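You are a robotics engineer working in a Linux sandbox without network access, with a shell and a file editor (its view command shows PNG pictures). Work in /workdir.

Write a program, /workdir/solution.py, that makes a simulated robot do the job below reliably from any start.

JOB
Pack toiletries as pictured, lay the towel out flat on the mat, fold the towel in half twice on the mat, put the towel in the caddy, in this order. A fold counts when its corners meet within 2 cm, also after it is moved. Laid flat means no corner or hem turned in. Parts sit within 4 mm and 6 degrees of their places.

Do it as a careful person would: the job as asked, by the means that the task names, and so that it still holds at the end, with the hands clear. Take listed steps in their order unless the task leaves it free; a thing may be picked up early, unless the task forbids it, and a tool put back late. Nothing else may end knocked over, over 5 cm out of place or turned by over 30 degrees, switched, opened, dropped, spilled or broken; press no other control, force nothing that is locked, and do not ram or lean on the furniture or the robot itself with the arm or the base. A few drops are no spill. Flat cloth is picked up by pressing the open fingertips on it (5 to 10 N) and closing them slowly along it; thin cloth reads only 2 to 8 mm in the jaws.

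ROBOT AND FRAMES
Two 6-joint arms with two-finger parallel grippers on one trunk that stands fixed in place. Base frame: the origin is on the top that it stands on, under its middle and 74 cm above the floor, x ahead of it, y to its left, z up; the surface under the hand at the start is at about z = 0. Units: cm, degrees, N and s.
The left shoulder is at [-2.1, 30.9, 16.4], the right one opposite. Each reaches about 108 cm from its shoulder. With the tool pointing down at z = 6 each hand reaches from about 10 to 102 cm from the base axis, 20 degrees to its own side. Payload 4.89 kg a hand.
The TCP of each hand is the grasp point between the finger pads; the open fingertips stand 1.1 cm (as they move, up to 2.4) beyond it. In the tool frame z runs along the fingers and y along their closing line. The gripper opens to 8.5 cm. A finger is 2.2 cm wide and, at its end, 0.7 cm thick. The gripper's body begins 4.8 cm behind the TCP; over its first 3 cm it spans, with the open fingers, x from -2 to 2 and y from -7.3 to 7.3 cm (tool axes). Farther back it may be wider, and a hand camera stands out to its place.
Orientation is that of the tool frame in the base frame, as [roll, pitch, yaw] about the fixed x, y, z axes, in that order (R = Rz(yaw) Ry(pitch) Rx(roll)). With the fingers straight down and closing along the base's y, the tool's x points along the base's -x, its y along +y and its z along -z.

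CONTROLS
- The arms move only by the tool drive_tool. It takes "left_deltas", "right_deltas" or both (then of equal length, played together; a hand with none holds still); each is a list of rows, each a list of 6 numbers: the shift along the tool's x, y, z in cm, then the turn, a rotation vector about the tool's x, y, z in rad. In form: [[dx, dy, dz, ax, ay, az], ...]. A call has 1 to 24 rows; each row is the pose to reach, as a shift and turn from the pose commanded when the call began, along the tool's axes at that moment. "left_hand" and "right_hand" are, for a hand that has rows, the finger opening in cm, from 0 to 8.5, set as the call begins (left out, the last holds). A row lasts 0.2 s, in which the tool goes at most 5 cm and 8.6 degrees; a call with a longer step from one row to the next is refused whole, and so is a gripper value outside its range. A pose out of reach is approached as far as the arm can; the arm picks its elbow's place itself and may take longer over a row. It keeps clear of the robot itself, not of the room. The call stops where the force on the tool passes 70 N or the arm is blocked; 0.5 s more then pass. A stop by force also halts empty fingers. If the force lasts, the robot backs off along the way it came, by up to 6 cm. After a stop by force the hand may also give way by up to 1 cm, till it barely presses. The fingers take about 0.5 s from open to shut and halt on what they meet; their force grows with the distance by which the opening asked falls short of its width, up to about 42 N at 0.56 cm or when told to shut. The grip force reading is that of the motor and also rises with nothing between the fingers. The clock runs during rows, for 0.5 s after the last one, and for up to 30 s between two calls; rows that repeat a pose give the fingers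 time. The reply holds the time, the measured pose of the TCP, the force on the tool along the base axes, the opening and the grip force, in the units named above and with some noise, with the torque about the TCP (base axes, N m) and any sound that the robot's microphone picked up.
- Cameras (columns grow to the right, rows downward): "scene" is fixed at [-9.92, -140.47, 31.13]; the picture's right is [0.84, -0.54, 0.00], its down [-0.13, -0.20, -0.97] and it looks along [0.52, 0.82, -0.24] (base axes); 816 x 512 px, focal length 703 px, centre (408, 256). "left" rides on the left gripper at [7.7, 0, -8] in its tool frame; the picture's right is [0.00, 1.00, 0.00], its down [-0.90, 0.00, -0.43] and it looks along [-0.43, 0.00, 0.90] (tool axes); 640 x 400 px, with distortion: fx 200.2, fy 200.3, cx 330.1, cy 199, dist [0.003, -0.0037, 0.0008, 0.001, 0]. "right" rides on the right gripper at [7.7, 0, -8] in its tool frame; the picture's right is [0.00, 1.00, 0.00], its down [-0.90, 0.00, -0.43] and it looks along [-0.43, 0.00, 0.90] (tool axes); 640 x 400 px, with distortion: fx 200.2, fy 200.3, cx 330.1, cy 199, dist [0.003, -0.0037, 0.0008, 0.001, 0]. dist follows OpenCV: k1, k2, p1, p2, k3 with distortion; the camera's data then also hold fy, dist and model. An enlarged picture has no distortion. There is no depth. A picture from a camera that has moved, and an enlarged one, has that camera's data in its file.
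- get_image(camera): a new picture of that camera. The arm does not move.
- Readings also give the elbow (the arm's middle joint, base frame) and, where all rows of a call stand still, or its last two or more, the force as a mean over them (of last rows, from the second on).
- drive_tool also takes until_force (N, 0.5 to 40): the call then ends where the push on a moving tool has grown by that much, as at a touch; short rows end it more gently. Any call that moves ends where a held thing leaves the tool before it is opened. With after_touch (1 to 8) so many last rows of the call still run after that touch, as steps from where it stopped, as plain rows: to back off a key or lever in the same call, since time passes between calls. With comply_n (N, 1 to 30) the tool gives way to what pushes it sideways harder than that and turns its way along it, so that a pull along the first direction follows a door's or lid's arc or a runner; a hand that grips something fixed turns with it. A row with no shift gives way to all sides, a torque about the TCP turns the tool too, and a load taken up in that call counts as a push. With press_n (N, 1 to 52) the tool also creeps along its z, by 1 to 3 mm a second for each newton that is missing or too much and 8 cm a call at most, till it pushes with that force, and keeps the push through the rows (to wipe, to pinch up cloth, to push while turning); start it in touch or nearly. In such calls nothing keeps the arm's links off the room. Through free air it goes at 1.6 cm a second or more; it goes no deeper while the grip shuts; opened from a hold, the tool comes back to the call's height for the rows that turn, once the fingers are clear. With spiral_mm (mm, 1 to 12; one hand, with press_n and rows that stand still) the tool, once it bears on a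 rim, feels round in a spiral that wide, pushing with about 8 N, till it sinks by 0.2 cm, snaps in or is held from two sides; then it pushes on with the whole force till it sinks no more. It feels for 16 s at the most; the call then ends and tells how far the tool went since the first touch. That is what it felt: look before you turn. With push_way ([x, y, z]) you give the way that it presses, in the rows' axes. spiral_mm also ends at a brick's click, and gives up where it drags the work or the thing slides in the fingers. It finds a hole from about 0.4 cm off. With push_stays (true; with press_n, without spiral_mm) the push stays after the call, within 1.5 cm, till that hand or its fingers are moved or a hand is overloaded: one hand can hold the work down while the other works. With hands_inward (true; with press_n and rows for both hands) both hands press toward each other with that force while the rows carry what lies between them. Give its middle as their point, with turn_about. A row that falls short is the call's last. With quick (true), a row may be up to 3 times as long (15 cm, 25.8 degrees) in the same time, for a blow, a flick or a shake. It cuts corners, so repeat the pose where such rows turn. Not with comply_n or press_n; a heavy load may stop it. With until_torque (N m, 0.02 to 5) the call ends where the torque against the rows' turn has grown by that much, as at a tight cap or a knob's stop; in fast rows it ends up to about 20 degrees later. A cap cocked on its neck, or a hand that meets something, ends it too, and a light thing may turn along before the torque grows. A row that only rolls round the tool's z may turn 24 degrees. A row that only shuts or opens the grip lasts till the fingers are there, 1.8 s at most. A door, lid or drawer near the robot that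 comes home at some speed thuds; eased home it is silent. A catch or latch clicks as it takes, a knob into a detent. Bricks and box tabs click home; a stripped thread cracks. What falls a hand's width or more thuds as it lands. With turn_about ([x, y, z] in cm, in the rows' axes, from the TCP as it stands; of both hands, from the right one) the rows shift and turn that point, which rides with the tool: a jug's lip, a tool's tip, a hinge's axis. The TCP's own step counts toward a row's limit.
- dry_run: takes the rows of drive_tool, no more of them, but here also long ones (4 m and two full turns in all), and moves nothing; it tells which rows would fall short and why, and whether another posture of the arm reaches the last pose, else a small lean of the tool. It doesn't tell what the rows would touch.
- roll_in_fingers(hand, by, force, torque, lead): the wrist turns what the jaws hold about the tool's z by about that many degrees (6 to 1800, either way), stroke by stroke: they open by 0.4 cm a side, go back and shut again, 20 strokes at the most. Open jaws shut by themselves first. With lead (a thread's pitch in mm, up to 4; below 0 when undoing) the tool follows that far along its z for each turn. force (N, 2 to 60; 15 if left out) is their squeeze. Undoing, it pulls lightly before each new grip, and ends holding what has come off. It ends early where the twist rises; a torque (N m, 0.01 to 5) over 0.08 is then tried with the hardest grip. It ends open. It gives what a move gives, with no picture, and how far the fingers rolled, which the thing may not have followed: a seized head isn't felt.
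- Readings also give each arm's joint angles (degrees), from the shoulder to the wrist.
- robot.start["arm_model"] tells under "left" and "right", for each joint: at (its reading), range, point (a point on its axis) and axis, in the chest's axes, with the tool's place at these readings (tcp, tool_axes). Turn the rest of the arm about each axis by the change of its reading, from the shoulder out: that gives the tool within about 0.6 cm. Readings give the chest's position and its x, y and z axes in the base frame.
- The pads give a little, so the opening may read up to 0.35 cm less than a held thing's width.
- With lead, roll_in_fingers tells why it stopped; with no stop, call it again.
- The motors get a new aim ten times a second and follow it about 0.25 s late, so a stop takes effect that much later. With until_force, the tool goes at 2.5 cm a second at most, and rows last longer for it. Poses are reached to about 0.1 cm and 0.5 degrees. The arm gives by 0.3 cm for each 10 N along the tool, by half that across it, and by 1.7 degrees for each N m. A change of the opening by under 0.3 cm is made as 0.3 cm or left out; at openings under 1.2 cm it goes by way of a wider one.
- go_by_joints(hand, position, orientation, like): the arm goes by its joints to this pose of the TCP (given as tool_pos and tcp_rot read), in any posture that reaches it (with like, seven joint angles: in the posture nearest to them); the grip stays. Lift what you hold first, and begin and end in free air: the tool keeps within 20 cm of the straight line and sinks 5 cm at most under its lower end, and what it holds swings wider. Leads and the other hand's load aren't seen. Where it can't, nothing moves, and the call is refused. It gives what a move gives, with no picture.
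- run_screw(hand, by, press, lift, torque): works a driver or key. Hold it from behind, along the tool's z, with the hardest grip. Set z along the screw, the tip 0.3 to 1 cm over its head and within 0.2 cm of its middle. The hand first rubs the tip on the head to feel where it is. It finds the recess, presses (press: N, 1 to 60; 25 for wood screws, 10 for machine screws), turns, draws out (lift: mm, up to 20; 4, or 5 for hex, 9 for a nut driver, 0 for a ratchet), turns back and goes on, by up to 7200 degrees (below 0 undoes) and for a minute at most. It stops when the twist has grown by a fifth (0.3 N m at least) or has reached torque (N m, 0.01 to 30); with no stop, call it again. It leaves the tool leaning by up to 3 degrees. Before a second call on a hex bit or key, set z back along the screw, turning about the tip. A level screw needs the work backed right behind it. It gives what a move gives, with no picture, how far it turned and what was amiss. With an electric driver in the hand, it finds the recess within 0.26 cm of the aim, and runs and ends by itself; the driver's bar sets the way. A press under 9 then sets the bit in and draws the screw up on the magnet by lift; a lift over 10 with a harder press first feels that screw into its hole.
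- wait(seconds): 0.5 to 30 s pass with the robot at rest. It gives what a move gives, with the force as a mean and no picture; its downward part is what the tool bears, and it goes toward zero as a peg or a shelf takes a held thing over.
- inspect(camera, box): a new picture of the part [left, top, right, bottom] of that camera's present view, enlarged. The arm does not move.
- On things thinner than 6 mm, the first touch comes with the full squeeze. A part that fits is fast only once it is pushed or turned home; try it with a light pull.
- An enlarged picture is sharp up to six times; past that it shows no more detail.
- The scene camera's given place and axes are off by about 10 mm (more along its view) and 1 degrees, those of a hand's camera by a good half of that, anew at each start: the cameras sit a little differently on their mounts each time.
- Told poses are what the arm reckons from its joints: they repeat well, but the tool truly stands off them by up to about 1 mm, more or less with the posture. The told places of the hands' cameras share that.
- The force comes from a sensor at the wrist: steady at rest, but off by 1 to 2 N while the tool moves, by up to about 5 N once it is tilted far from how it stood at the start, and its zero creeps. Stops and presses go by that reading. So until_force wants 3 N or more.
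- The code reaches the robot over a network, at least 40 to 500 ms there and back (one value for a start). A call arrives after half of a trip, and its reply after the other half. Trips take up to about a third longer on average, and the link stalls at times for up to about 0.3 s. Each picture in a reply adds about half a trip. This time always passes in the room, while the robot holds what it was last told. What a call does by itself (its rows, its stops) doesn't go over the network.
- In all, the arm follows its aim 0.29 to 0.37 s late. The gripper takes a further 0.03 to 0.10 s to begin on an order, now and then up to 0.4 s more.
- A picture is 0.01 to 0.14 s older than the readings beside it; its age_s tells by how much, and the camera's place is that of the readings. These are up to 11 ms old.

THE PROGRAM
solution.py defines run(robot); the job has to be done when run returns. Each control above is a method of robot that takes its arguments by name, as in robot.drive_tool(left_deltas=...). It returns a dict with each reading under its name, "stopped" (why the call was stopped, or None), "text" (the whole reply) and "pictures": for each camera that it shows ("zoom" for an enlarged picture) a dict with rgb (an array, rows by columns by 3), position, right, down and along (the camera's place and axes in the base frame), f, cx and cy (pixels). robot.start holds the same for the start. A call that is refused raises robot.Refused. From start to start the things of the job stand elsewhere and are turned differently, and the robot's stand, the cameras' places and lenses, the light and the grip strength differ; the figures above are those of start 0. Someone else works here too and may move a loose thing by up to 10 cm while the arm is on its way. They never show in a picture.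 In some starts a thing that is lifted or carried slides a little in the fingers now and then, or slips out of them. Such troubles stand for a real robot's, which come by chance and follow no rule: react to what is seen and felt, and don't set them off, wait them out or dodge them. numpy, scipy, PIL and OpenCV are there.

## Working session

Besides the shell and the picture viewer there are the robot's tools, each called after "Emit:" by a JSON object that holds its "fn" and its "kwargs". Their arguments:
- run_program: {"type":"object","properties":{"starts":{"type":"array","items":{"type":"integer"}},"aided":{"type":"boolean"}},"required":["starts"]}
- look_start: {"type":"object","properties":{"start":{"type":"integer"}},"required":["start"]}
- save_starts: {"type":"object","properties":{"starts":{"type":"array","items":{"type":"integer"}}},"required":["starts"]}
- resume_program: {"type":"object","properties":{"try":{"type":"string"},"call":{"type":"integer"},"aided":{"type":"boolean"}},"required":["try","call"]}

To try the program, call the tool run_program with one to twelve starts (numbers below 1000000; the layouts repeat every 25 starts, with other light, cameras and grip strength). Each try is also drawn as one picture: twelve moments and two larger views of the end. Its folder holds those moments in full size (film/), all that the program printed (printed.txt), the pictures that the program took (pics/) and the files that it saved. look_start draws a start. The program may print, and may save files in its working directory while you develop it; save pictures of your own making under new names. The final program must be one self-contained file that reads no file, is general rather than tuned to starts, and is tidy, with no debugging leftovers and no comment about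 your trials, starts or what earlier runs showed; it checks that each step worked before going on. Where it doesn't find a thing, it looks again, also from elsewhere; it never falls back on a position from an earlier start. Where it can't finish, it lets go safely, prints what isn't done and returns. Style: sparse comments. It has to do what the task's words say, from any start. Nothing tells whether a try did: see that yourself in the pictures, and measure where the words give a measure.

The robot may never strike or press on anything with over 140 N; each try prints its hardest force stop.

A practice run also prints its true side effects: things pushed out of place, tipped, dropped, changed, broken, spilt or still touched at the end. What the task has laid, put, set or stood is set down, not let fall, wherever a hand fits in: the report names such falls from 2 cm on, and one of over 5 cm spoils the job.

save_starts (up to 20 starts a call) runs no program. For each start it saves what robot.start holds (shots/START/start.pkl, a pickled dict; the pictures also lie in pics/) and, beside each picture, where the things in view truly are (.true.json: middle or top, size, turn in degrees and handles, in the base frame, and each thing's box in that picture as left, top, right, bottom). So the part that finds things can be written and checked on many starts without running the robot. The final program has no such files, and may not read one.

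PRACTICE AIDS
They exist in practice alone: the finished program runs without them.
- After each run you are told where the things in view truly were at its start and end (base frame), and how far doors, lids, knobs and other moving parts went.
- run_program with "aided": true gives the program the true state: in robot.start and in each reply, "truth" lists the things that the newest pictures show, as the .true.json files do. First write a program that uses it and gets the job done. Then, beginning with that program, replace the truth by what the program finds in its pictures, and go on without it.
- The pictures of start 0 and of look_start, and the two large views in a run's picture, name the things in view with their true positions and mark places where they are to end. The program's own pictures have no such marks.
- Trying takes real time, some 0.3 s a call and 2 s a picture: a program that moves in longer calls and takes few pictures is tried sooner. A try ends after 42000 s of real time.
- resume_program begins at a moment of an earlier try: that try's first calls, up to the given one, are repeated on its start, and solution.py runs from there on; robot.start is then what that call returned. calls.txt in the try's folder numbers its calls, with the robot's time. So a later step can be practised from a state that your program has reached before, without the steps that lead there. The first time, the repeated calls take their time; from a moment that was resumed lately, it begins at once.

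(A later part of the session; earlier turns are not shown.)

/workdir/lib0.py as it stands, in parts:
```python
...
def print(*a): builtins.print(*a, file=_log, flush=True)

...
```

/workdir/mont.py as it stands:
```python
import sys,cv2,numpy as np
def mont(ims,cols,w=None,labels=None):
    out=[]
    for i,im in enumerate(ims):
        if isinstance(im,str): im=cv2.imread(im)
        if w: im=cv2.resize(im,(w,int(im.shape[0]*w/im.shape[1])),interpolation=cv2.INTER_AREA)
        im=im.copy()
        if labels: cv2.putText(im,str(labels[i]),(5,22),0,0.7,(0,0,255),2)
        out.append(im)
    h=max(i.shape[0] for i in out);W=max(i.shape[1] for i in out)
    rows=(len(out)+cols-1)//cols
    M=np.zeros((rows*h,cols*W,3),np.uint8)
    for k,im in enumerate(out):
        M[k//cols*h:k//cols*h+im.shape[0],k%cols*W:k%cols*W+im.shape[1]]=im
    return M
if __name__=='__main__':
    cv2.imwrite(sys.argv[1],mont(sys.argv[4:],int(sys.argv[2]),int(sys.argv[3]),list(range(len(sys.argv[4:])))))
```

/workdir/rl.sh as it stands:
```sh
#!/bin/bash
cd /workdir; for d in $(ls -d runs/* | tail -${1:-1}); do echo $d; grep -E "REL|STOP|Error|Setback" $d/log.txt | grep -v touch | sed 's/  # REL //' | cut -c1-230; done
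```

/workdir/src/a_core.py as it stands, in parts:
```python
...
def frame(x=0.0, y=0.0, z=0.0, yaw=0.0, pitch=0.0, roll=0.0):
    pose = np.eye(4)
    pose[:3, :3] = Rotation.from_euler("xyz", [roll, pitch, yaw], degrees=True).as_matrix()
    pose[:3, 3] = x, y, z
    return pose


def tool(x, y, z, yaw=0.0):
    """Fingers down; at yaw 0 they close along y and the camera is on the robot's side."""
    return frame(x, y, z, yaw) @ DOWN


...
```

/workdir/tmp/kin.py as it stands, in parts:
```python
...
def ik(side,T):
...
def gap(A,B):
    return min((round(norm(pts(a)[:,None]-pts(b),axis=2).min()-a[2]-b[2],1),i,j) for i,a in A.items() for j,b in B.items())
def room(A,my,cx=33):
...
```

```bash
cd /workdir && ./rl.sh; grep -c "out of reach" runs/$(ls runs | tail -1)/log.txt
```

```text
runs/059_start2
before c0 0.0 0.5 2.3 | c2 -0.1 -0.7 0.6 | c3 0.1 -0.4 1.2 max 1.2 c1 [ 29.5 -21.3   0.4] top 3.4
turned c0 -0.5 0.4 2.3 | c2 0.6 -0.5 0.6 | c3 0.5 -0.1 1.2 max 1.4 c1 [ 37.1 -16.    0.4] top 3.3
p50 s0 l42/20 o0.92 fl 6.7 1.6 in (-2.0 -0.5)(-1.6 -0.4)(-1.6 -0.5) shift (-0.4 -0.6)(-0.4 -0.6)(-0.4 -0.0) now (-0.4 0.0)(-0.4 -1.4)(-0.2 -0.5) [0.87 0.47 0.   1.83]
p35 s0 l42/20 o1.04 fl 4.3 1.3 in (-1.9 -0.0)(-1.3 -0.2)(-1.5 -0.1) shift (-0.6 0.1)(-0.0 -0.4)(-0.4 0.6) now (-0.9 0.1)(-0.5 -1.7)(-0.6 0.1) [1.69 0.66 0.   2.79]
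p35 s0 l42/20 o1.04 fl 8.1 1.4 in (-0.6 0.1)(-0.4 -0.0)(-0.7 0.0) shift (-0.0 0.3)(0.2 -0.5)(-0.2 0.6) now (-0.9 0.4)(-0.3 -2.2)(-0.7 0.7) [ 2.58  0.12  0.   -0.41]
p62 s0 l42/20 o0.77 fl 4.1 2.8 in (0.1 0.1)(0.3 0.1)(0.1 -0.1) shift (-1.5 2.6)(0.5 0.5)(-1.3 2.9) now (-2.4 3.1)(0.2 -1.6)(-2.0 3.6) [1.58 1.45 0.   3.8 ]
p20 s0 l42/20 o0.92 fl 8.2 1.1 in (-0.3 0.1)(-0.5 0.0)(-0.4 0.1) shift (0.4 -1.2)(-0.2 -0.4)(0.1 -0.8) now (-2.0 1.9)(-0.1 -2.0)(-2.0 2.8) [ 2.03 -0.26  0.   -0.01]
p50 s0 l42/20 o0.56 fl 7.3 1.9 in (-0.1 0.0)(0.1 0.2)(0.0 0.0) shift (0.3 1.2)(1.0 -0.1)(0.7 1.4) now (-1.7 3.1)(0.9 -2.1)(-1.2 4.2) [ 1.54  0.32  0.   -1.19]
0
```

```bash
cd /workdir; cat > tmp/k1.py <<'E'
exec(open('tmp/kin.py').read()); np.set_printoptions(precision=0,suppress=True)
for phi,x,dy in ((-40,40,-8),(-45,40,-10)):
  for my in (-33,-3,7,17,22):
    E=frame(x,max(my+dy,-36),0,phi)
    L=ik(1,E@frame(-6,0,2,0,-25)@tool(0,0,2)); L2=ik(1,E@frame(-6,0,20,0,-25)@tool(0,0,2)); Rs=[ik(-1,E@frame(a,0,z,yw,l)@tool(-1,0,2,-90)) for a,z,l,yw in((5,2,62,0),(-2.8,1.6,62,0),(-2.8,1.6,45,0),(-6,10,35,5),(-14,25,20,25))]
    g=[min(gap({k:v for k,v in r[1].items() if k not in('fing','cam','w3')},l[1]) for r in Rs[:2] for l in (L,L2)),min(room({k:v for k,v in r[1].items() if k not in('cam','w3')},my) for r in Rs+[L])]
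    print(my,[(float(a),b,c) for a,b,c in g],Rs[1][0],[int(r[0][5]) for r in Rs],L[0])
E
python3 tmp/k1.py; cat crop.py; cat tmp/off.py
```

```text
-33 [(-0.3, 'upper', 'w3'), (3.7, 'w2', 'card')] [-23.  27. 115.  81.  75.  98.] [97, 98, 103, 106, 104] [ 62.  44.  85. 153.  99.  20.]
-3 [(15.6, 'elbow', 'w3'), (-0.0, 'w2', 'card')] [  6.  29. 113.  89.  50. 116.] [111, 116, 130, 137, 138] [ 48.  23. 127. 175.  93.   7.]
7 [(18.0, 'w2', 'fing'), (-0.0, 'w2', 'card')] [ 17.  33. 107.  94.  42. 126.] [119, 125, 142, 148, 147] [ 37.  15. 141. 181.  89.  -2.]
17 [(19.2, 'w2', 'fing'), (-0.0, 'w2', 'card')] [ 26.  39.  99. 100.  36. 137.] [128, 136, 153, 158, 154] [ 22.   7. 153. 184.  82. -17.]
22 [(19.9, 'w2', 'fing'), (-0.0, 'w2', 'card')] [ 30.  42.  94. 103.  34. 142.] [133, 142, 158, 162, 157] [ 11.   2. 159. 182.  78. -27.]
-33 [(1.5, 'upper', 'w3'), (3.0, 'w2', 'card')] [-25.  26. 117.  82.  72. 100.] [98, 99, 106, 109, 109] [ 61.  44.  87. 155.  97.  15.]
-3 [(16.3, 'elbow', 'w3'), (0.7, 'w2', 'card')] [  3.  27. 117.  92.  49. 117.] [112, 117, 132, 139, 141] [ 48.  24. 125. 174.  91.   2.]
7 [(18.2, 'w2', 'fing'), (0.7, 'w2', 'card')] [ 14.  31. 112.  98.  41. 128.] [121, 127, 144, 151, 150] [ 38.  16. 139. 180.  87.  -7.]
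17 [(19.6, 'w2', 'fing'), (0.7, 'w2', 'card')] [ 24.  36. 105. 106.  35. 140.] [131, 140, 156, 162, 158] [ 23.   8. 151. 183.  81. -20.]
22 [(20.5, 'w2', 'fing'), (0.7, 'w2', 'card')] [ 28.  39. 100. 111.  32. 147.] [136, 146, 162, 166, 160] [ 13.   3. 156. 181.  77. -30.]
# crop.py cols name... : top-down rectified crops of saved views (RUN_startN/wNNN) around the mat -> tmp/m.jpg
import sys
exec(open('/workdir/tmp/off.py').read())
rig=Rig(Fake); ims=[]; names=[]
for a in sys.argv[2:]:
    r,s,n=a.split(':')
    for f in sorted(glob.glob(f'/workdir/runs/{r}_start{s}/w{n}*.pkl')+glob.glob(f'/workdir/runs/{r}_start{s}_*/w{n}*.pkl')):
        v=load(f,rig.left if f.endswith('l.pkl') else rig.right); c=np.array(v.T['towel']['centre'])
        g=np.stack(np.meshgrid(np.arange(17,-17,-.1),np.arange(27,-27,-.1),[0],indexing='ij'),-1)[:,:,0]+c
        im=np.dstack([v.sample(v.rgb[...,k],g) for k in (2,1,0)]).astype(np.uint8).copy()
        ims.append(im); names.append(f.split('start')[1][:-4])
cv2.imwrite('/workdir/tmp/m.jpg',mont(ims,int(sys.argv[1]),min(540,1600//int(sys.argv[1])),names)); print(len(ims))
import pickle,glob,time,sys,os
sys.path.insert(0,'/workdir')
for f in sorted(glob.glob('/workdir/src/[a-e]_*.py')): exec(compile(open(f).read(),f,'exec'))
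from mont import mont
np.set_printoptions(precision=2,suppress=True,linewidth=200)
NAMES={CADDY:'caddy',DISH:'soap dish',SOAP:'pink soap',LID:'soap dish lid',BOTTLE:'travel shampoo',CAP:'shampoo cap'}
class Fake: start={}
def load(path,arm):
    d=pickle.load(open(path,'rb')); arm.rig.readings=d['st']
    if 'mount' in d: arm.mount=d['mount']
    v=View(arm,d['pic']); v.T={t['name']:t for t in (d['truth'] or []) if 'centre' in t}; v.d=d; return v
def tpose(T,th):
    t=T[NAMES[th]]; return frame(*t['centre'][:2],t['foot_top_z'][0],t['yaw']+(90 if th is CADDY else 0))
def err(a,b): return np.r_[spot(a)-spot(b),wrap(heading(a)-heading(b),180)]
def draw(v,*masks):
    im=v.rgb[...,::-1].astype(np.uint8).copy()
    for m,c in zip(masks,[(0,0,255),(255,255,255),(0,255,255),(255,0,255)]*5):
        cv2.drawContours(im,cv2.findContours(m.astype(np.uint8),cv2.RETR_LIST,cv2.CHAIN_APPROX_NONE)[0],-1,c,1)
    return im
```

```bash
cd /workdir && ls && wc -l src/*.py && cat src/a_core.py
```

```text
__pycache__
build.sh
crop.py
ends.py
exp1.py
last.sh
lg.sh
lib0.py
mkstate.py
mont.py
pics
rl.sh
runs
s2.py
see.py
shots
sm.sh
solution.py
src
st.py
start0
sv.sh
tab.py
tab2.py
tmp
tr.py
xb.sh
  236 src/a_core.py
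  222 src/b_vision.py
  347 src/c_pack.py
  347 src/d_towel.py
   11 src/e_run.py
   53 src/z_dev.py
 1216 total
"""Packs the toiletries, lays the towel on the mat, folds it twice and puts it in the caddy.

Lengths are in cm and angles in degrees. A pose is a 4 x 4 matrix in the base frame.
"""
from dataclasses import dataclass

import cv2
import numpy as np
from numpy.linalg import inv, norm
from scipy.ndimage import gaussian_filter1d, map_coordinates
from scipy.spatial import ConvexHull
from scipy.spatial.transform import Rotation


class Unfinished(Exception):
    """A step of the job can't be brought to its end."""


class Setback(Exception):
    """One attempt at a step went wrong; the step may be tried again."""


def expect(condition):
    if not condition:
        raise Setback


# ---------------------------------------------------------------- geometry

DOWN = np.diag([-1.0, 1.0, -1.0, 1.0])
CAMERA_OFFSET = 7.7


def frame(x=0.0, y=0.0, z=0.0, yaw=0.0, pitch=0.0, roll=0.0):
    pose = np.eye(4)
    pose[:3, :3] = Rotation.from_euler("xyz", [roll, pitch, yaw], degrees=True).as_matrix()
    pose[:3, 3] = x, y, z
    return pose


def tool(x, y, z, yaw=0.0):
    """Fingers down; at yaw 0 they close along y and the camera is on the robot's side."""
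    return frame(x, y, z, yaw) @ DOWN


def spot(pose):
    return pose[:3, 3].copy()


def bearing(vector):
    return np.degrees(np.arctan2(vector[1], vector[0]))


def heading(pose):
    return wrap(bearing(pose[:, 1]) - 90)


def wrap(angle, period=360):
    return (angle + period / 2) % period - period / 2


def unit(vector):
    return np.asarray(vector) / (norm(vector, axis=-1, keepdims=True) + 1e-12)


def shifted(pose, x=0.0, y=0.0, z=0.0):
    return frame(x, y, z) @ pose


def at_height(pose, z):
    return shifted(pose, z=z - pose[2, 3])


def turned(pose, turn):
    """The pose turned in its place by a rotation vector in base axes."""
    pose = pose.copy()
    pose[:3, :3] = Rotation.from_rotvec(turn, degrees=True).as_matrix() @ pose[:3, :3]
    return pose


def offset(values):
    return turned(frame(*values[:3]), values[3:6])


def turn_between(a, b):
    return Rotation.from_matrix(b[:3, :3] @ a[:3, :3].T).as_rotvec(degrees=True)


def nearest_turn(pose, yaw):
    """Of a pose and its half turn, the one that heads nearer to this yaw."""
    return pose if abs(wrap(heading(pose) - yaw)) <= 90 else pose @ frame(yaw=180)


def tilt(pose):
    return np.degrees(np.arccos(np.clip(pose[2, 2], -1, 1)))


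def apart(a, b):
    return norm(spot(a) - spot(b))


def apply(pose, points):
    return np.asarray(points) @ pose[:3, :3].T + pose[:3, 3]


def line(a, b, step=4.0):
    shift, turn = spot(b) - spot(a), turn_between(a, b)
    rows = int(max(norm(shift) / step, norm(turn) / 7.5)) + 1
    return [turned(shifted(a, *shift * k), turn * k) for k in np.arange(1, rows + 1) / rows]


def block(length, width, bottom, top, corner=0.0, edge=0.0):
    """Points that span a box with rounded upright corners and rounded level edges."""
    points = []
    for lean in np.radians([0, 30, 60, 90] if edge else [0]):
        radius, inset = corner - edge * (1 - np.cos(lean)), edge * (1 - np.sin(lean))
        for angle in np.radians(np.arange(0, 91, 15) if corner else [0]):
            x = length / 2 - corner + radius * np.cos(angle)
            y = width / 2 - corner + radius * np.sin(angle)
            points += [(i * x, j * y, z) for i in (-1, 1) for j in (-1, 1)
                       for z in (bottom + inset, top - inset)]
    return np.array(points)


def tip_reach(opening):
    """How far the fingertips stand beyond the TCP."""
    return 2.4 - 0.018 * opening ** 2


def hand_shape(opening):
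    """Convex pieces of the gripper in the tool frame."""
    tip, inner = tip_reach(opening), opening / 2
    pad = [(x, y, z) for x in (-1.1, 1.1)
           for y, z in ((inner, tip), (inner + 0.7, tip), (inner, tip - 3.8), (inner + 2, tip - 3.8))]
    link = [(x, y, z) for x in (-1.9, 1.9)
            for y, z in ((inner + 0.3, tip - 3.8), (inner + 3, tip - 4.5), (inner + 3, -7.5), (0, -7))]
    palm = block(7.5, 7.5, -15, -6.5, 3.7)
    return [np.array(piece) * (1, side, 1) for piece in (pad, link) for side in (-1, 1)] + [
        np.vstack([palm, block(4, 6, -5, -4.8)])]


# ---------------------------------------------------------------- motion

class Rig:
    """The robot, its two arms and their latest readings."""

    def __init__(self, robot):
        self.robot = robot
        self.readings = dict(robot.start)
        self.left, self.right = Arm(self, "left", 1), Arm(self, "right", -1)
        self.clicks = 0

    def drive(self, paths, opening=None, **options):
        """Plays each arm's list of poses, all together; tells whether they ran to their end."""
        rows = max(map(len, paths.values()))
        paths = {arm: [arm.pose] + path + path[-1:] * (rows - len(path)) for arm, path in paths.items()}
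        for first in range(0, rows, 24):
            call = dict(options)
            for arm, path in paths.items():
                steps = inv(path[first]) @ np.array(path[first + 1:first + 25])
                turns = Rotation.from_matrix(steps[:, :3, :3]).as_rotvec()
                call[f"{arm.name}_deltas"] = np.hstack([steps[:, :3, 3], turns]).round(5).tolist()
                if opening is not None and first == 0:
                    call[f"{arm.name}_hand"] = float(opening)
            self.readings = self.robot.drive_tool(**call)
            self.clicks += "snap" in str(self.readings.get("heard"))
            if self.readings["stopped"] or "out of reach" in self.readings["text"]:
                return False
        return True


class Arm:
    NEAREST = 26.0

    def __init__(self, rig, name, side):
        self.rig, self.name, self.side = rig, name, side
        self.foot = np.array([6.0, 42.0 * side])
        self.mount = np.eye(4)

    def reading(self, key):
        return self.rig.readings[f"{self.name}_{key}"]

    @property
    def pose(self):
        return frame(*self.reading("tool_pos"), *self.reading("tcp_rot")[::-1])

    @property
    def opening(self):
        return self.reading("opening")

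    def path(self, *poses, step=4.0):
        ends = [self.pose, *poses]
        return [pose for a, b in zip(ends, poses) for pose in line(a, b, step)]

    def move(self, *poses, step=4.0, **options):
        return self.rig.drive({self: self.path(*poses, poses[-1], step=step)}, **options)

    def stay(self, rows=1, **options):
        return self.rig.drive({self: [self.pose] * rows}, **options)

    def rise(self, by, **options):
        """Backs off upward. After a press the aim lies deeper than the hand, so this comes first."""
        return self.move(shifted(self.pose, z=by), **options)

    def route(self, goal, height):
        """A path up to a free height, around the arm's own foot and down to the goal."""
        start = self.pose
        ends = [at_height(pose, max(height, pose[2, 3])) for pose in (start, goal)]
        keep = min(29, *(norm(pose[:2, 3] - self.foot) for pose in ends))
        middle = []
        for pose in line(*ends, 3.8):
            outward = pose[:2, 3] - self.foot
            middle.append(shifted(pose, *unit(outward) * max(0, keep - norm(outward))))
        return self.path(ends[0], *middle, goal, step=4.6) + [goal]

    def travel(self, goal, height=14.5, **options):
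        if not self.rig.drive({self: self.route(goal, height)}, **options):
            raise Unfinished(f"the {self.name} arm was stopped on its way")

    def within_reach(self, pose):
        """Close to its own foot the arm gets down only with the wrist leaning outward."""
        outward = pose[:2, 3] - self.foot
        lean = np.clip(3 * (self.NEAREST - norm(outward)), 0, 30)
        return turned(pose, lean * unit([-outward[1], outward[0], 0]))

    def look(self, at=None):
        """A picture of the hand's camera: its whole view, or the part around a point."""
        box = [0, 0, 640, 400]
        if at is not None:
            x, y, z = apply(inv(self.pose @ frame(CAMERA_OFFSET, 0, -8, pitch=-25.6)), at)
            left = int(np.clip(110 + 200 * y / z, 0, 200))
            top = int(np.clip(62 - 200 * x / z, 0, 125))
            box = [left, top, left + 440, top + 275]
        return View(self, self.rig.robot.inspect(camera=self.name, box=box)["pictures"]["zoom"])
```

```bash
cd /workdir && cat src/b_vision.py
```

```text
# ---------------------------------------------------------------- things and how they are seen

@dataclass(frozen=True)
class Colour:
    """A sector of the plane of log(R/G) and log(B/G), and the channel mix that shows its edges."""
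    hue: float
    spread: float
    least: float
    mix: tuple


BLUE = Colour(151, 24, 0.28, (-1, 0, 1))
GREEN = Colour(-146, 22, 0.17, (-0.6, 1, -0.4))
PINK = Colour(22, 24, 0.12, (0.55, -1, 0.45))
PURPLE = Colour(75, 31, 0.27, (0.5, -1, 0.5))
YELLOW = Colour(-82, 14, 0.5, (0.3, 0.7, -1))
TEAL = Colour(174, 13, 0.45, (-1, 1, 0))
WOOD = Colour(-55, 16, 0.2, (1, 0, -1))
GREY = Colour(115, 40, 0.0, (-1, 0, 1))


@dataclass(eq=False)
class Thing:
    """A rigid thing as convex pieces; its origin is under its middle, x along its length."""
    name: str
    colour: Colour
    shape: list

    @property
    def size(self):
        return np.vstack(self.shape).max(0) * (2, 2, 1)


@dataclass(eq=False)
class Part(Thing):
    """The fingertips take it grip_height above its foot; its seat is given in the caddy's frame."""
    grip_width: float
    grip_height: float
    seat: tuple
    clicks: bool = False


CADDY = Thing("caddy", BLUE, [np.vstack([block(35, 19, 3.1, 3.1, 1.2), block(34.7, 18.7, 0.3, 0.3, 1.2)])])
MAT = Thing("mat", GREY, [block(40, 55, 0.2, 0.2, 1.5)])
DISH = Part("soap dish", GREEN, [block(8.6, 5.8, 0.75, 1.05), block(7.8, 5, 0.3, 1.65, 0.5)],
            5.2, 1.25, (12.72, 3.85, 0.4))
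SOAP = Part("soap", PINK, [block(6.95, 4.15, 0.1, 2.4, 0.74, 0.74)], 4.2, 1.4, (12.72, 3.85, 0.8))
LID = Part("dish lid", GREEN, [block(8.62, 5.82, 0.1, 1.95)], 5.9, 0.85, (12.72, 3.85, 1.55), clicks=True)
BOTTLE = Part("shampoo", PURPLE, [block(4.34, 2.73, 0, 8.1, 0.57, 0.57), block(1.6, 1.6, 8, 9.1, 0.8)],
              2.8, 6.2, (12.7, -5.74, 0.4))
CAP = Part("shampoo cap", YELLOW, [block(2.54, 2.54, 0, 1.58, 1.27)], 2.6, 0.4, (12.7, -5.74, 8.8), clicks=True)
PARTS = (DISH, SOAP, LID, BOTTLE, CAP)

# How far a fit may stray from its guess: shifts and turns along the thing's own axes.
ON_LEVEL = (5, 5, 0, 0, 0, 30)
UPRIGHT = (5, 5, 1, 0, 0, 30)
ANYHOW = (2, 2, 2, 15, 15, 30)
SLID_DOWN = (0.02, 0.05, 1, 0, 0, 0)


class View:
    """One picture of a hand's camera."""

    def __init__(self, arm, picture):
        self.arm, self.rgb = arm, picture["rgb"].astype(np.float32)
        self.focal, self.centre = picture["f"], np.array([picture["cx"], picture["cy"]]) - 0.5
        self.told = frame(*picture["position"])
        self.told[:3, :3] = np.transpose([picture["right"], picture["down"], picture["along"]])
        self.log = np.log(cv2.GaussianBlur(self.rgb, (0, 0), 0.8) + 6)
        red, blue = self.log[..., 0] - self.log[..., 1], self.log[..., 2] - self.log[..., 1]
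        self.hue, self.saturation = np.degrees(np.arctan2(blue, red)), np.hypot(red, blue)
        self.neutral = (self.saturation < 0.3) & (red - blue < 0.24)
        self.hand = self.silhouette(hand_shape(arm.opening), arm.pose)
        self.masks = {}

    @property
    def camera(self):
        return self.told @ self.arm.mount

    def project(self, points):
        points = apply(inv(self.camera), points)
        return self.centre + self.focal * points[..., :2] / np.maximum(points[..., 2:], 0.5)

    def ground(self, pixels, z):
        """Where the rays through these pixels meet the level z."""
        camera = self.camera
        rays = (np.asarray(pixels) - self.centre) / self.focal @ camera[:3, :2].T + camera[:3, 2]
        return spot(camera) + rays * (z - camera[2, 3]) / np.minimum(rays[..., 2:], -0.05)

    def sample(self, image, points):
        pixels = self.project(points)
        return map_coordinates(image, [pixels[..., 1], pixels[..., 0]], order=1, mode="nearest")

    def silhouette(self, shape, pose):
        mask = np.zeros(self.hue.shape, np.uint8)
        for piece in shape:
            pixels = self.project(apply(pose, piece)).round().astype(np.int32)
            cv2.fillPoly(mask, [cv2.convexHull(pixels)], 1)
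        return mask

    def mask(self, colour):
        if colour not in self.masks:
            mask = (abs(wrap(self.hue - colour.hue)) < colour.spread) & (self.saturation > colour.least)
            if colour is GREY:
                table = np.median(np.append(self.log[self.mask(WOOD) > 0, 0], 5))
                mask = self.neutral & (self.log[..., 0] < table - 0.35)
            mask &= (self.log.max(2) > 3.7) & (self.hand == 0)
            self.masks[colour] = cv2.morphologyEx(mask.astype(np.uint8), cv2.MORPH_OPEN, np.ones((3, 3)))
        return self.masks[colour]

    def covering(self, thing):
        """Where other things may be in front of this one."""
        if thing is MAT:
            return cv2.morphologyEx(1 - (self.mask(GREY) | self.mask(WOOD)), cv2.MORPH_OPEN, np.ones((9, 9)))
        return np.max([self.mask(colour) for colour in {GREEN, PURPLE, YELLOW} - {thing.colour}], 0)

    def blobs(self, colour):
        """Contour and area of each patch of a colour; the bottle's is closed over its label."""
        mask = self.mask(colour)
        if colour is PURPLE:
            mask = cv2.morphologyEx(mask, cv2.MORPH_CLOSE, np.ones((35, 35)))
        contours, _ = cv2.findContours(mask, cv2.RETR_EXTERNAL, cv2.CHAIN_APPROX_NONE)
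        return [(contour[:, 0], cv2.drawContours(np.zeros_like(self.hand), [contour], 0, 1, -1))
                for contour in contours if len(contour) > 20]

    def sighting(self, thing, pose):
        """What the picture shows of a thing that stands about at this pose."""
        expected = self.silhouette(thing.shape, pose)
        return Sighting(self, thing, [(contour, area) for contour, area in self.blobs(thing.colour)
                                      if (area & expected).sum() > 0.25 * area.sum()])

    def candidates(self, thing):
        """A rough pose and a sighting for each patch on the table that has the thing's colour and size."""
        found = []
        for blob in self.blobs(thing.colour):
            points = self.ground(blob[0], min(thing.size[2], 3))[:, :2].astype(np.float32)
            (x, y), sides, yaw = cv2.minAreaRect(points)
            if 5 < x < 56 and 0.4 * thing.size.min() < min(sides) and \
                    0.5 * thing.size[0] < max(sides) < 1.3 * norm(thing.size) + thing.size[2]:
                found.append((frame(x, y, 0, yaw + 90 * np.argmax(sides)), Sighting(self, thing, [blob])))
        return found


class Sighting:
    """The area and the free outline of one thing in one picture."""

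    def __init__(self, view, thing, blobs):
        self.view, self.thing = view, thing
        self.area = sum((area for _, area in blobs), np.zeros_like(view.hand))
        self.hidden = view.hand | view.covering(thing)
        doubtful = cv2.dilate(self.hidden, np.ones((13, 13)), borderValue=1) | (1 - view.mask(thing.colour))
        channel = cv2.GaussianBlur(view.rgb @ np.float32(thing.colour.mix), (0, 0), 1)
        outline = [sharpened(contour, channel)[doubtful[contour[:, 1], contour[:, 0]] == 0]
                   for contour, _ in blobs]
        outline = np.vstack([np.zeros((0, 2)), *outline])
        self.outline = outline[::1 + len(outline) // 200]

    def gaps(self, pose):
        """Distances in pixels from the outline seen to that of the thing at this pose."""
        hulls = [ConvexHull(self.view.project(apply(pose, piece))).equations for piece in self.thing.shape]
        return np.min([(self.outline @ hull[:, :2].T + hull[:, 2]).max(1) for hull in hulls], 0)

    def misfit(self, pose):
        return np.mean([*np.minimum(abs(self.gaps(pose)), 5), 5])

    def agreement(self, pose):
        expected, shown = self.view.silhouette(self.thing.shape, pose), self.hidden == 0
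        return (expected & self.area)[shown].sum() / ((expected | self.area)[shown].sum() + 10)


def sharpened(contour, channel):
    """Moves each point of a contour across it to where the channel falls most steeply."""
    points = gaussian_filter1d(contour.astype(float), 1, axis=0, mode="wrap")
    outward = unit(gaussian_filter1d(points, 2.5, axis=0, order=1, mode="wrap")[:, ::-1] * (-1, 1))
    steps = np.arange(-4, 4.1, 0.25)
    probes = points[:, None] + steps[:, None] * outward[:, None]
    profiles = map_coordinates(channel, [probes[..., 1], probes[..., 0]], order=1, mode="nearest")
    fall = -gaussian_filter1d(profiles, 2, axis=1, order=1, mode="nearest")
    weights = np.maximum(fall - 0.6 * fall.max(1, keepdims=True), 0) + 1e-9
    return points + outward * (weights @ steps / weights.sum(1))[:, None]


def solve(gaps, freedom):
    """The values, each within about its freedom, that close the gaps; stray gaps count little."""
    spread = np.diag(freedom)[np.flatnonzero(freedom)]
    shares = np.zeros(len(spread))
    for scale in (16, 8, 8, 4, 4, 2, 2, 1, 0.6, 0.6):
        now = gaps(shares @ spread)
        slopes = np.array([(gaps(shares @ spread + 1e-3 * step) - now) / 1e-3 for step in spread])
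        weighted = slopes / (4 + 4 * (now / scale) ** 2)
        change = np.linalg.solve(weighted @ slopes.T + np.eye(len(spread)), weighted @ now + shares)
        shares -= change / max(1, abs(change).max())
    return shares @ spread


def fit(sightings, guess, freedom):
    def gaps(values):
        return np.concatenate([sighting.gaps(guess @ offset(values)) for sighting in sightings])

    return guess @ offset(solve(gaps, freedom))


def calibrate(arm, views, poses):
    """Finds how the camera sits on the hand from several views of the same things.

    Returns the things' poses and the gap, in pixels, that is left in the worst view.
    """
    sightings = [view.sighting(thing, pose) for view in views for thing, pose in poses.items()]
    sightings = [s for s in sightings if len(s.outline) > 20]
    found = {}

    def gaps(values):
        arm.mount = offset(values)
        for k, thing in enumerate(poses, 1):
            found[thing] = poses[thing] @ offset(values[6 * k:])
        return np.concatenate([[0], *(s.gaps(found[s.thing]) for s in sightings)])

    gaps(solve(gaps, (0.7,) * 6 + ON_LEVEL * len(poses)))
    left = [[abs(s.gaps(found[s.thing])) for s in sightings if s.view is view] for view in views]
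    return found, max(np.median(np.concatenate(each or [[np.inf]])) for each in left)
```

```bash
cd /workdir && cat src/c_pack.py
```

```text
# ---------------------------------------------------------------- packing

def upper_frame(part, pose):
    """A frame in the part's middle, z along its most upright axis and y across a width that the
    jaws can take, and the part's size along that frame's axes."""
    up = np.argmax(abs(pose[2, :3]))
    across = next(axis for axis in (1, 0, 2) if axis != up and part.size[axis] < 7.5)
    y, z = pose[:3, across], pose[:3, up] * np.sign(pose[2, up])
    middle = pose @ frame(z=part.size[2] / 2)
    middle[:3, :3] = np.transpose([np.cross(y, z), y, z])
    return nearest_turn(middle, -45), part.size[[3 - up - across, across, up]]


def is_hollow(view, part, pose):
    """Tells an open side, with its shaded inner walls, from a plain top."""
    middle, size = upper_frame(part, pose)
    steps = np.linspace(-1, 1, 24) * (0.32 if part is CAP else 0.43)
    grid = np.stack(np.meshgrid(steps, steps, [0.5]), -1)[:, :, 0] * size
    shade = view.sample(view.log[..., 1], apply(middle, grid))
    note("hollow", part.name, 100 * np.percentile(abs(shade - cv2.GaussianBlur(shade, (0, 0), 2)), 60))
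    return np.percentile(abs(shade - cv2.GaussianBlur(shade, (0, 0), 2)), 60) > 0.025


def by_label(views, pose):
    """The bottle's pose, turned so that its label is on its -y side."""
    side, view = max(((apply(inv(pose), spot(view.camera))[1], view) for view in views), key=lambda s: abs(s[0]))
    face = [(x, 1.4 * np.sign(side), z) for x in (-1, 0, 1) for z in (3.2, 4, 4.8)]
    labelled = view.sample(view.mask(PURPLE), apply(pose, face)).mean() < 0.5
    return pose if labelled == (side < 0) else pose @ frame(yaw=180)


def posture(part, sightings, rough):
    """The pose that explains the sightings best: upright, else leaning or lying."""
    def misfit(pose):
        return np.mean([s.misfit(pose) + 3 * max(0, 0.9 - s.agreement(pose)) for s in sightings])

    upright = min((fit(sightings, rough @ frame(z=0.4, yaw=yaw), UPRIGHT) for yaw in (0, 90)), key=misfit)
    note("upright", part.name, upright, misfit(upright))
    if misfit(upright) < 0.8:
        return upright
    guesses = [rough @ frame(0, 0, 2, yaw, *lean) @ frame(z=-part.size[2] / 2)
               for yaw in (0, 90, 180, 270) for lean in ((0, 0), (35, 0), (0, 35), (90, 0), (0, 90))]
    other = min((fit(sightings, guess, ANYHOW) for guess in guesses), key=misfit)
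    note("other", other, tilt(other), misfit(other))
    if misfit(other) > 0.75 * misfit(upright) or abs(wrap(tilt(other), 180)) < {BOTTLE: 15, CAP: 45}.get(part, 4):
        return upright
    if part is CAP:
        half = frame(z=part.size[2] / 2)
        return frame(*spot(other @ half), bearing(other[:, 2]), 90) @ inv(half)
    return other


class Packer:
    """Puts the five parts into the caddy with one hand, in the leaflet's order."""

    LOOK_HEIGHT = 14.5
    CARRY_HEIGHT = 4.6

    def __init__(self, arm):
        self.arm = arm
        self.caddy = None
        self.poses = {}
        self.handled = set()

    def run(self):
        self.find_caddy()
        for part in PARTS:
            for _ in range(16):
                try:
                    self.pack(part)
                    break
                except Setback:
                    note("SETBACK", where())
                    self.back_off()
            else:
                raise Unfinished(f"the {part.name} would not go into its place")

    def pack(self, part):
        sightings = self.find(part)
        if tilt(self.poses[part]) > 1:
            self.resettle(part)
            raise Setback
        self.place(part, self.pick(part, sightings))
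        expect(self.is_seated(part, self.look_down_on(spot(self.seat(part)))))

    def back_off(self):
        if self.arm.opening > 1 and self.arm.reading("grip_force") > 8:
            self.put_down()
        self.arm.rise(max(1, self.LOOK_HEIGHT - self.arm.pose[2, 3]), step=2)

    def seat(self, part):
        return self.caddy @ frame(*part.seat, -90)

    # finding

    def find_caddy(self):
        """Finds the caddy, calibrates the hand's camera on it and notes where the parts stand."""
        arm = self.arm
        for y in (-45, -80, -15) * 2:
            arm.travel(tool(34, y, 40), 38)
            for guess, sighting in arm.look().candidates(CADDY):
                guess = fit([sighting], guess, ON_LEVEL)
                if sighting.agreement(guess) < 0.7:
                    continue
                x, y, _ = spot(guess)
                views = []
                for pose in (tool(39, y + 12, 24), tool(40, y + 10, 22, -160), tool(x + 11, y, 14.5, -90)):
                    arm.travel(pose, 22)
                    views.append(arm.look(apply(pose, (8, 0, 20))))
                    guess = fit([views[-1].sighting(CADDY, guess)], guess, ON_LEVEL)
                found, gap = calibrate(arm, views, {CADDY: guess})
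                note("calibrated", gap, found[CADDY])
                if gap < 0.6:
                    self.caddy = min((found[CADDY], found[CADDY] @ frame(yaw=180)), key=lambda pose: views[0].sample(
                        views[0].log[..., 2], apply(pose, [BOTTLE.seat]))[0])
                    for view in views[:2]:
                        self.notice(view, PARTS)
                    return
                arm.mount = np.eye(4)
        raise Unfinished("the caddy was not found")

    def follow_caddy(self, view):
        """Tells how far the caddy has moved since it was last seen."""
        before = self.caddy
        for _ in range(2):
            self.caddy = fit([view.sighting(CADDY, self.caddy)], self.caddy, ON_LEVEL)
        return norm(apply(before, DISH.seat) - apply(self.caddy, DISH.seat))

    def notice(self, view, parts):
        """Keeps the places of those parts that the picture shows standing upright."""
        for part in parts:
            for rough, sighting in view.candidates(part):
                pose = max((fit([sighting], rough @ frame(z=0.4, yaw=yaw), ON_LEVEL) for yaw in (0, 90)),
                           key=sighting.agreement)
                if sighting.agreement(pose) > 0.75 and self.may_be(part, view, pose):
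                    self.poses[part] = pose

    def may_be(self, part, view, pose):
        """The dish and its lid have one colour and size; once handled, either may have turned over."""
        if part.colour is not GREEN:
            return True
        if part not in self.handled:
            return is_hollow(view, part, pose) == (part is DISH)
        twin = self.poses.get(LID if part is DISH else DISH)
        return twin is None or apart(twin, pose) > 1 or is_hollow(view, part, pose) == (part is DISH)

    def look_down_on(self, point, aside=(0, 2)):
        x, y = np.clip(point[0] + aside[0], 31, 50), point[1] + aside[1] - CAMERA_OFFSET
        self.arm.travel(tool(x, y, self.LOOK_HEIGHT, -90))
        return self.arm.look(point)

    def whereabouts(self, part):
        """Where the part was last seen, then where its colour shows from elsewhere."""
        if part in self.poses:
            yield self.poses[part]
        y = self.caddy[1, 3]
        for lookout in (tool(38, y + 6, 26, -90), tool(40, y + 18, 28), tool(39, y, 30), tool(39, y + 38, 30),
                        tool(34, y + 14, 30, -150)):
            self.arm.travel(lookout, opening=8.5)
            view = self.arm.look(apply(lookout, (8, 0, 20)))
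            self.follow_caddy(view)
            yield from (rough for rough, _ in view.candidates(part))

    def find(self, part):
        """Measures the part's pose from two sides and returns the sightings."""
        for place in self.whereabouts(part):
            above = self.look_down_on(spot(place))
            for rough, first in sorted(above.candidates(part), key=lambda found: apart(found[0], place)):
                aside = self.look_down_on(spot(rough), (-7 if rough[0, 3] > 38 else 7, 9))
                for _, second in sorted(aside.candidates(part), key=lambda found: apart(found[0], rough))[:1]:
                    pose = posture(part, [first, second], rough)
                    if min(first.agreement(pose), second.agreement(pose)) < 0.6 or not self.may_be(part, above, pose):
                        continue
                    if part is BOTTLE:
                        pose = by_label([above, aside], pose)
                    elif abs(tilt(pose) - 90) > 40:
                        right_side_up = part is SOAP or is_hollow(above, part, pose) == (part is DISH)
                        pose = pose if right_side_up == (tilt(pose) < 90) else pose @ frame(z=part.size[2], roll=180)
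                    if PARTS.index(part) < PARTS.index(BOTTLE):
                        self.notice(aside, [BOTTLE])
                    self.poses[part] = pose
                    return [first, second]
        raise Unfinished(f"the {part.name} was not found")

    def is_seated(self, part, view):
        self.follow_caddy(view)
        seat = self.seat(part)
        seen = view.sighting(part, seat)
        pose = fit([seen], seat, ON_LEVEL)
        note("seated", part.name, spot(pose) - spot(seat), turn_between(seat, pose), seen.agreement(pose), seen.misfit(pose), self.caddy)
        return apart(pose, seat) < 0.4 and seen.agreement(pose) > 0.8 and \
            (part is CAP or norm(turn_between(seat, pose)) < 5)

    # handling

    def grasp(self, part):
        pose = nearest_turn(self.poses[part], -45)
        x, y, z = spot(pose)
        tips = tool(x, y, z + part.grip_height, -90 if part is CAP else heading(pose))
        return self.arm.within_reach(tips) @ frame(z=-tip_reach(part.grip_width))

    def pick(self, part, sightings):
        """Takes hold of an upright part after a last close look; returns its pose in the tool frame."""
        arm = self.arm
        rise = part.size[2] - part.grip_height + 1.5
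        hover = shifted(self.grasp(part), z=rise)
        arm.travel(at_height(hover, self.LOOK_HEIGHT), opening=part.grip_width + 1.6)
        expect(arm.move(hover, until_force=8))
        sightings = [*sightings, arm.look(spot(self.poses[part])).sighting(part, self.poses[part])]
        pose = fit(sightings, self.poses[part], UPRIGHT)
        note("close", pose, np.array([(s.misfit(pose), s.agreement(pose)) for s in sightings]))
        expect(apart(pose, self.poses[part]) < 0.5 and sightings[-1].agreement(pose) > 0.75)
        self.poses[part] = pose
        grasp = self.grasp(part)
        self.grip(part, part.grip_width, shifted(grasp, z=rise - 0.7), grasp)
        x, _, z = apply(inv(arm.pose), spot(pose))
        squared = nearest_turn(frame(*apply(arm.pose, (x, 0, z)), heading(arm.pose)),
                               heading(pose if part is BOTTLE else arm.pose))
        return inv(arm.pose) @ squared

    def grip(self, part, width, *way):
        arm = self.arm
        self.handled.add(part)
        if not arm.move(*way, until_force=6) and apart(arm.pose, way[-1]) > 0.5:
            self.make_room(part)
            raise Setback
        arm.stay(2, opening=width - 0.7)
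        if abs(arm.opening - width) > 0.5:
            arm.stay(opening=min(8.5, width + 2.5))
            raise Setback

    def make_room(self, part):
        """A finger has landed on something: slides the part away from that side by its top."""
        arm = self.arm
        arm.stay(4, press_n=6)
        moment, across = arm.reading("moment"), arm.pose[:2, 1]
        away = across * np.sign(across @ (moment[1], -moment[0]))
        note("blocked", moment, away)
        arm.rise(4, step=1)
        middle, size = upper_frame(part, self.poses[part])
        if size[2] < 5:
            top = arm.within_reach(tool(*apply(middle, (0, 0, size[2] / 2)), heading(arm.pose)))
            top = top @ frame(z=-tip_reach(0))
            arm.move(shifted(top, z=3), opening=0, until_force=6)
            arm.move(shifted(top, z=-2), step=0.4, until_force=4)
            arm.move(shifted(arm.pose, *2.5 * away), step=0.4, press_n=3)

    def carry(self, part, held, goal, height):
        """Carries the part low over the table, on the robot's side of the standing bottle."""
        arm = self.arm
        start = arm.pose @ held
        stops = [at_height(start, max(height, start[2, 3] + 1.5)), at_height(goal, height)]
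        if BOTTLE in self.poses and BOTTLE not in self.handled and not self.is_in_bay(start):
            lane = self.poses[BOTTLE][0, 3] - 9.5
            stops[1:1] = [shifted(pose, x=min(0, lane - pose[0, 3])) for pose in stops]
        stops.append(at_height(goal, max(height, goal[2, 3])))
        stops[1:] = map(arm.within_reach, stops[1:])
        arrived = arm.move(*(pose @ inv(held) for pose in stops), step=1.6)
        self.poses[part] = at_height(arm.pose @ held, 0.4)
        expect(arrived)

    def is_in_bay(self, pose):
        x, y, _ = apply(inv(self.caddy), spot(pose))
        return -17 < x < 7.5 and abs(y) < 9

    def put_down(self):
        arm = self.arm
        arm.move(at_height(arm.pose, 0), step=0.4, until_force=4)
        arm.stay(opening=min(8.5, arm.opening + 1.6))

    def resettle(self, part):
        """Lays a leaning or lying part in the empty towel bay; from there, turns it up by a quarter."""
        arm, pose = self.arm, self.poses[part]
        middle, size = upper_frame(part, pose)
        goal = self.caddy @ frame(0.5, 3, 0.4 + size[2] / 2, -90)
        lean, height = 0, size[2] / 2 + (2 if self.is_in_bay(middle) and tilt(middle) < 8 else self.CARRY_HEIGHT)
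        if part is CAP and tilt(pose) > 135:
            middle = frame(*spot(middle), -90)
        elif tilt(middle) < 12:
            middle = frame(*spot(middle), heading(middle))
        if part is BOTTLE and middle[:3, 0] @ pose[:3, 2] < -0.7:
            goal = goal @ frame(3, yaw=150)
        elif tilt(pose) > 60 and apart(middle, goal) < 2 and norm(turn_between(middle, goal)) < 20:
            goal = self.caddy @ frame(0.5, -5, 0.4 + size[0] / 2, -90, -90)
            lean, height = 52, norm(size[::2]) / 2 + 1.5
        depth = min(size[2] / 2 - (1.3 if lean else 0.6), 2)
        grasp = middle @ DOWN @ frame(0.3 * bool(lean), 0, depth, pitch=lean)
        grasp = (grasp if lean else arm.within_reach(grasp)) @ frame(z=-tip_reach(size[1]))
        note("resettle", part.name, middle, size, lean, goal)
        arm.travel(at_height(grasp, self.LOOK_HEIGHT), opening=min(8.5, size[1] + 2))
        self.grip(part, size[1], shifted(grasp, z=3), grasp)
        self.carry(part, inv(arm.pose) @ middle, goal, height)
        self.put_down()
        arm.move(arm.pose @ frame(z=-5), step=1)

    def place(self, part, held):
        arm, clicks = self.arm, self.arm.rig.clicks
        above = max(self.CARRY_HEIGHT, part.seat[2] + 2.2) - part.seat[2]
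        for _ in range(4):
            self.carry(part, held, self.seat(part) @ frame(0, -10, above), self.CARRY_HEIGHT)
            view = arm.look()
            if self.follow_caddy(view) < 1:
                break
        goal = self.seat(part) @ inv(self.slid(view, part, held))
        note("slid", spot(self.slid(view, part, held)) - spot(held), self.caddy)
        expect(arm.move(shifted(goal, z=above), step=1.6))
        arm.move(shifted(goal, z=-0.3), step=0.3, until_force=5)
        for way in ({}, {}, {"spiral_mm": 3}):
            expect(arm.reading("grip_force") > 8)
            arm.stay(6, press_n=12, **way)
            note("press", spot(arm.pose) - spot(goal))
            if arm.rig.clicks > clicks or arm.pose[2, 3] < goal[2, 3] + 0.3 or \
                    (arm.pose @ self.slid(arm.look(), part, held))[2, 3] < part.seat[2] + 0.25:
                break
        else:
            expect(arm.rise(2.5, step=0.5))
            expect(arm.move(arm.within_reach(shifted(self.poses[part], z=above)) @ inv(held), step=1.6))
            raise Setback
        self.poses[part] = self.seat(part)
        arm.stay(opening=part.grip_width + 0.8)
        arm.rise(part.size[2] - part.grip_height + 2.5, step=2)
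        if part.clicks and arm.rig.clicks == clicks:
            self.press_home(part)

    def slid(self, view, part, held):
        """The part's pose in the tool frame, as far as it has slid down between the fingers."""
        pose = self.arm.pose @ held
        sunk = pose[2, 3] - fit([view.sighting(part, pose)], pose, SLID_DOWN)[2, 3]
        return held @ frame(z=-sunk) if sunk > 0.25 else held

    def press_home(self, part):
        arm, clicks = self.arm, self.arm.rig.clicks
        top = self.seat(part) @ frame(z=part.size[2] + tip_reach(0)) @ DOWN
        arm.stay(opening=0)
        arm.move(shifted(top, z=0.8), shifted(top, z=-0.5), step=0.3, until_force=5)
        note("top", spot(arm.pose) - spot(top))
        expect(abs(arm.pose[2, 3] - top[2, 3] - 0.2) < 0.5)
        for force in (20, 35, 52, 52):
            arm.stay(4, press_n=force)
            note("push", spot(arm.pose) - spot(top))
            if arm.rig.clicks > clicks:
                break
        home = arm.rig.clicks > clicks or arm.pose[2, 3] < top[2, 3] + 0.15
        arm.rise(4, step=2)
        expect(home)
```

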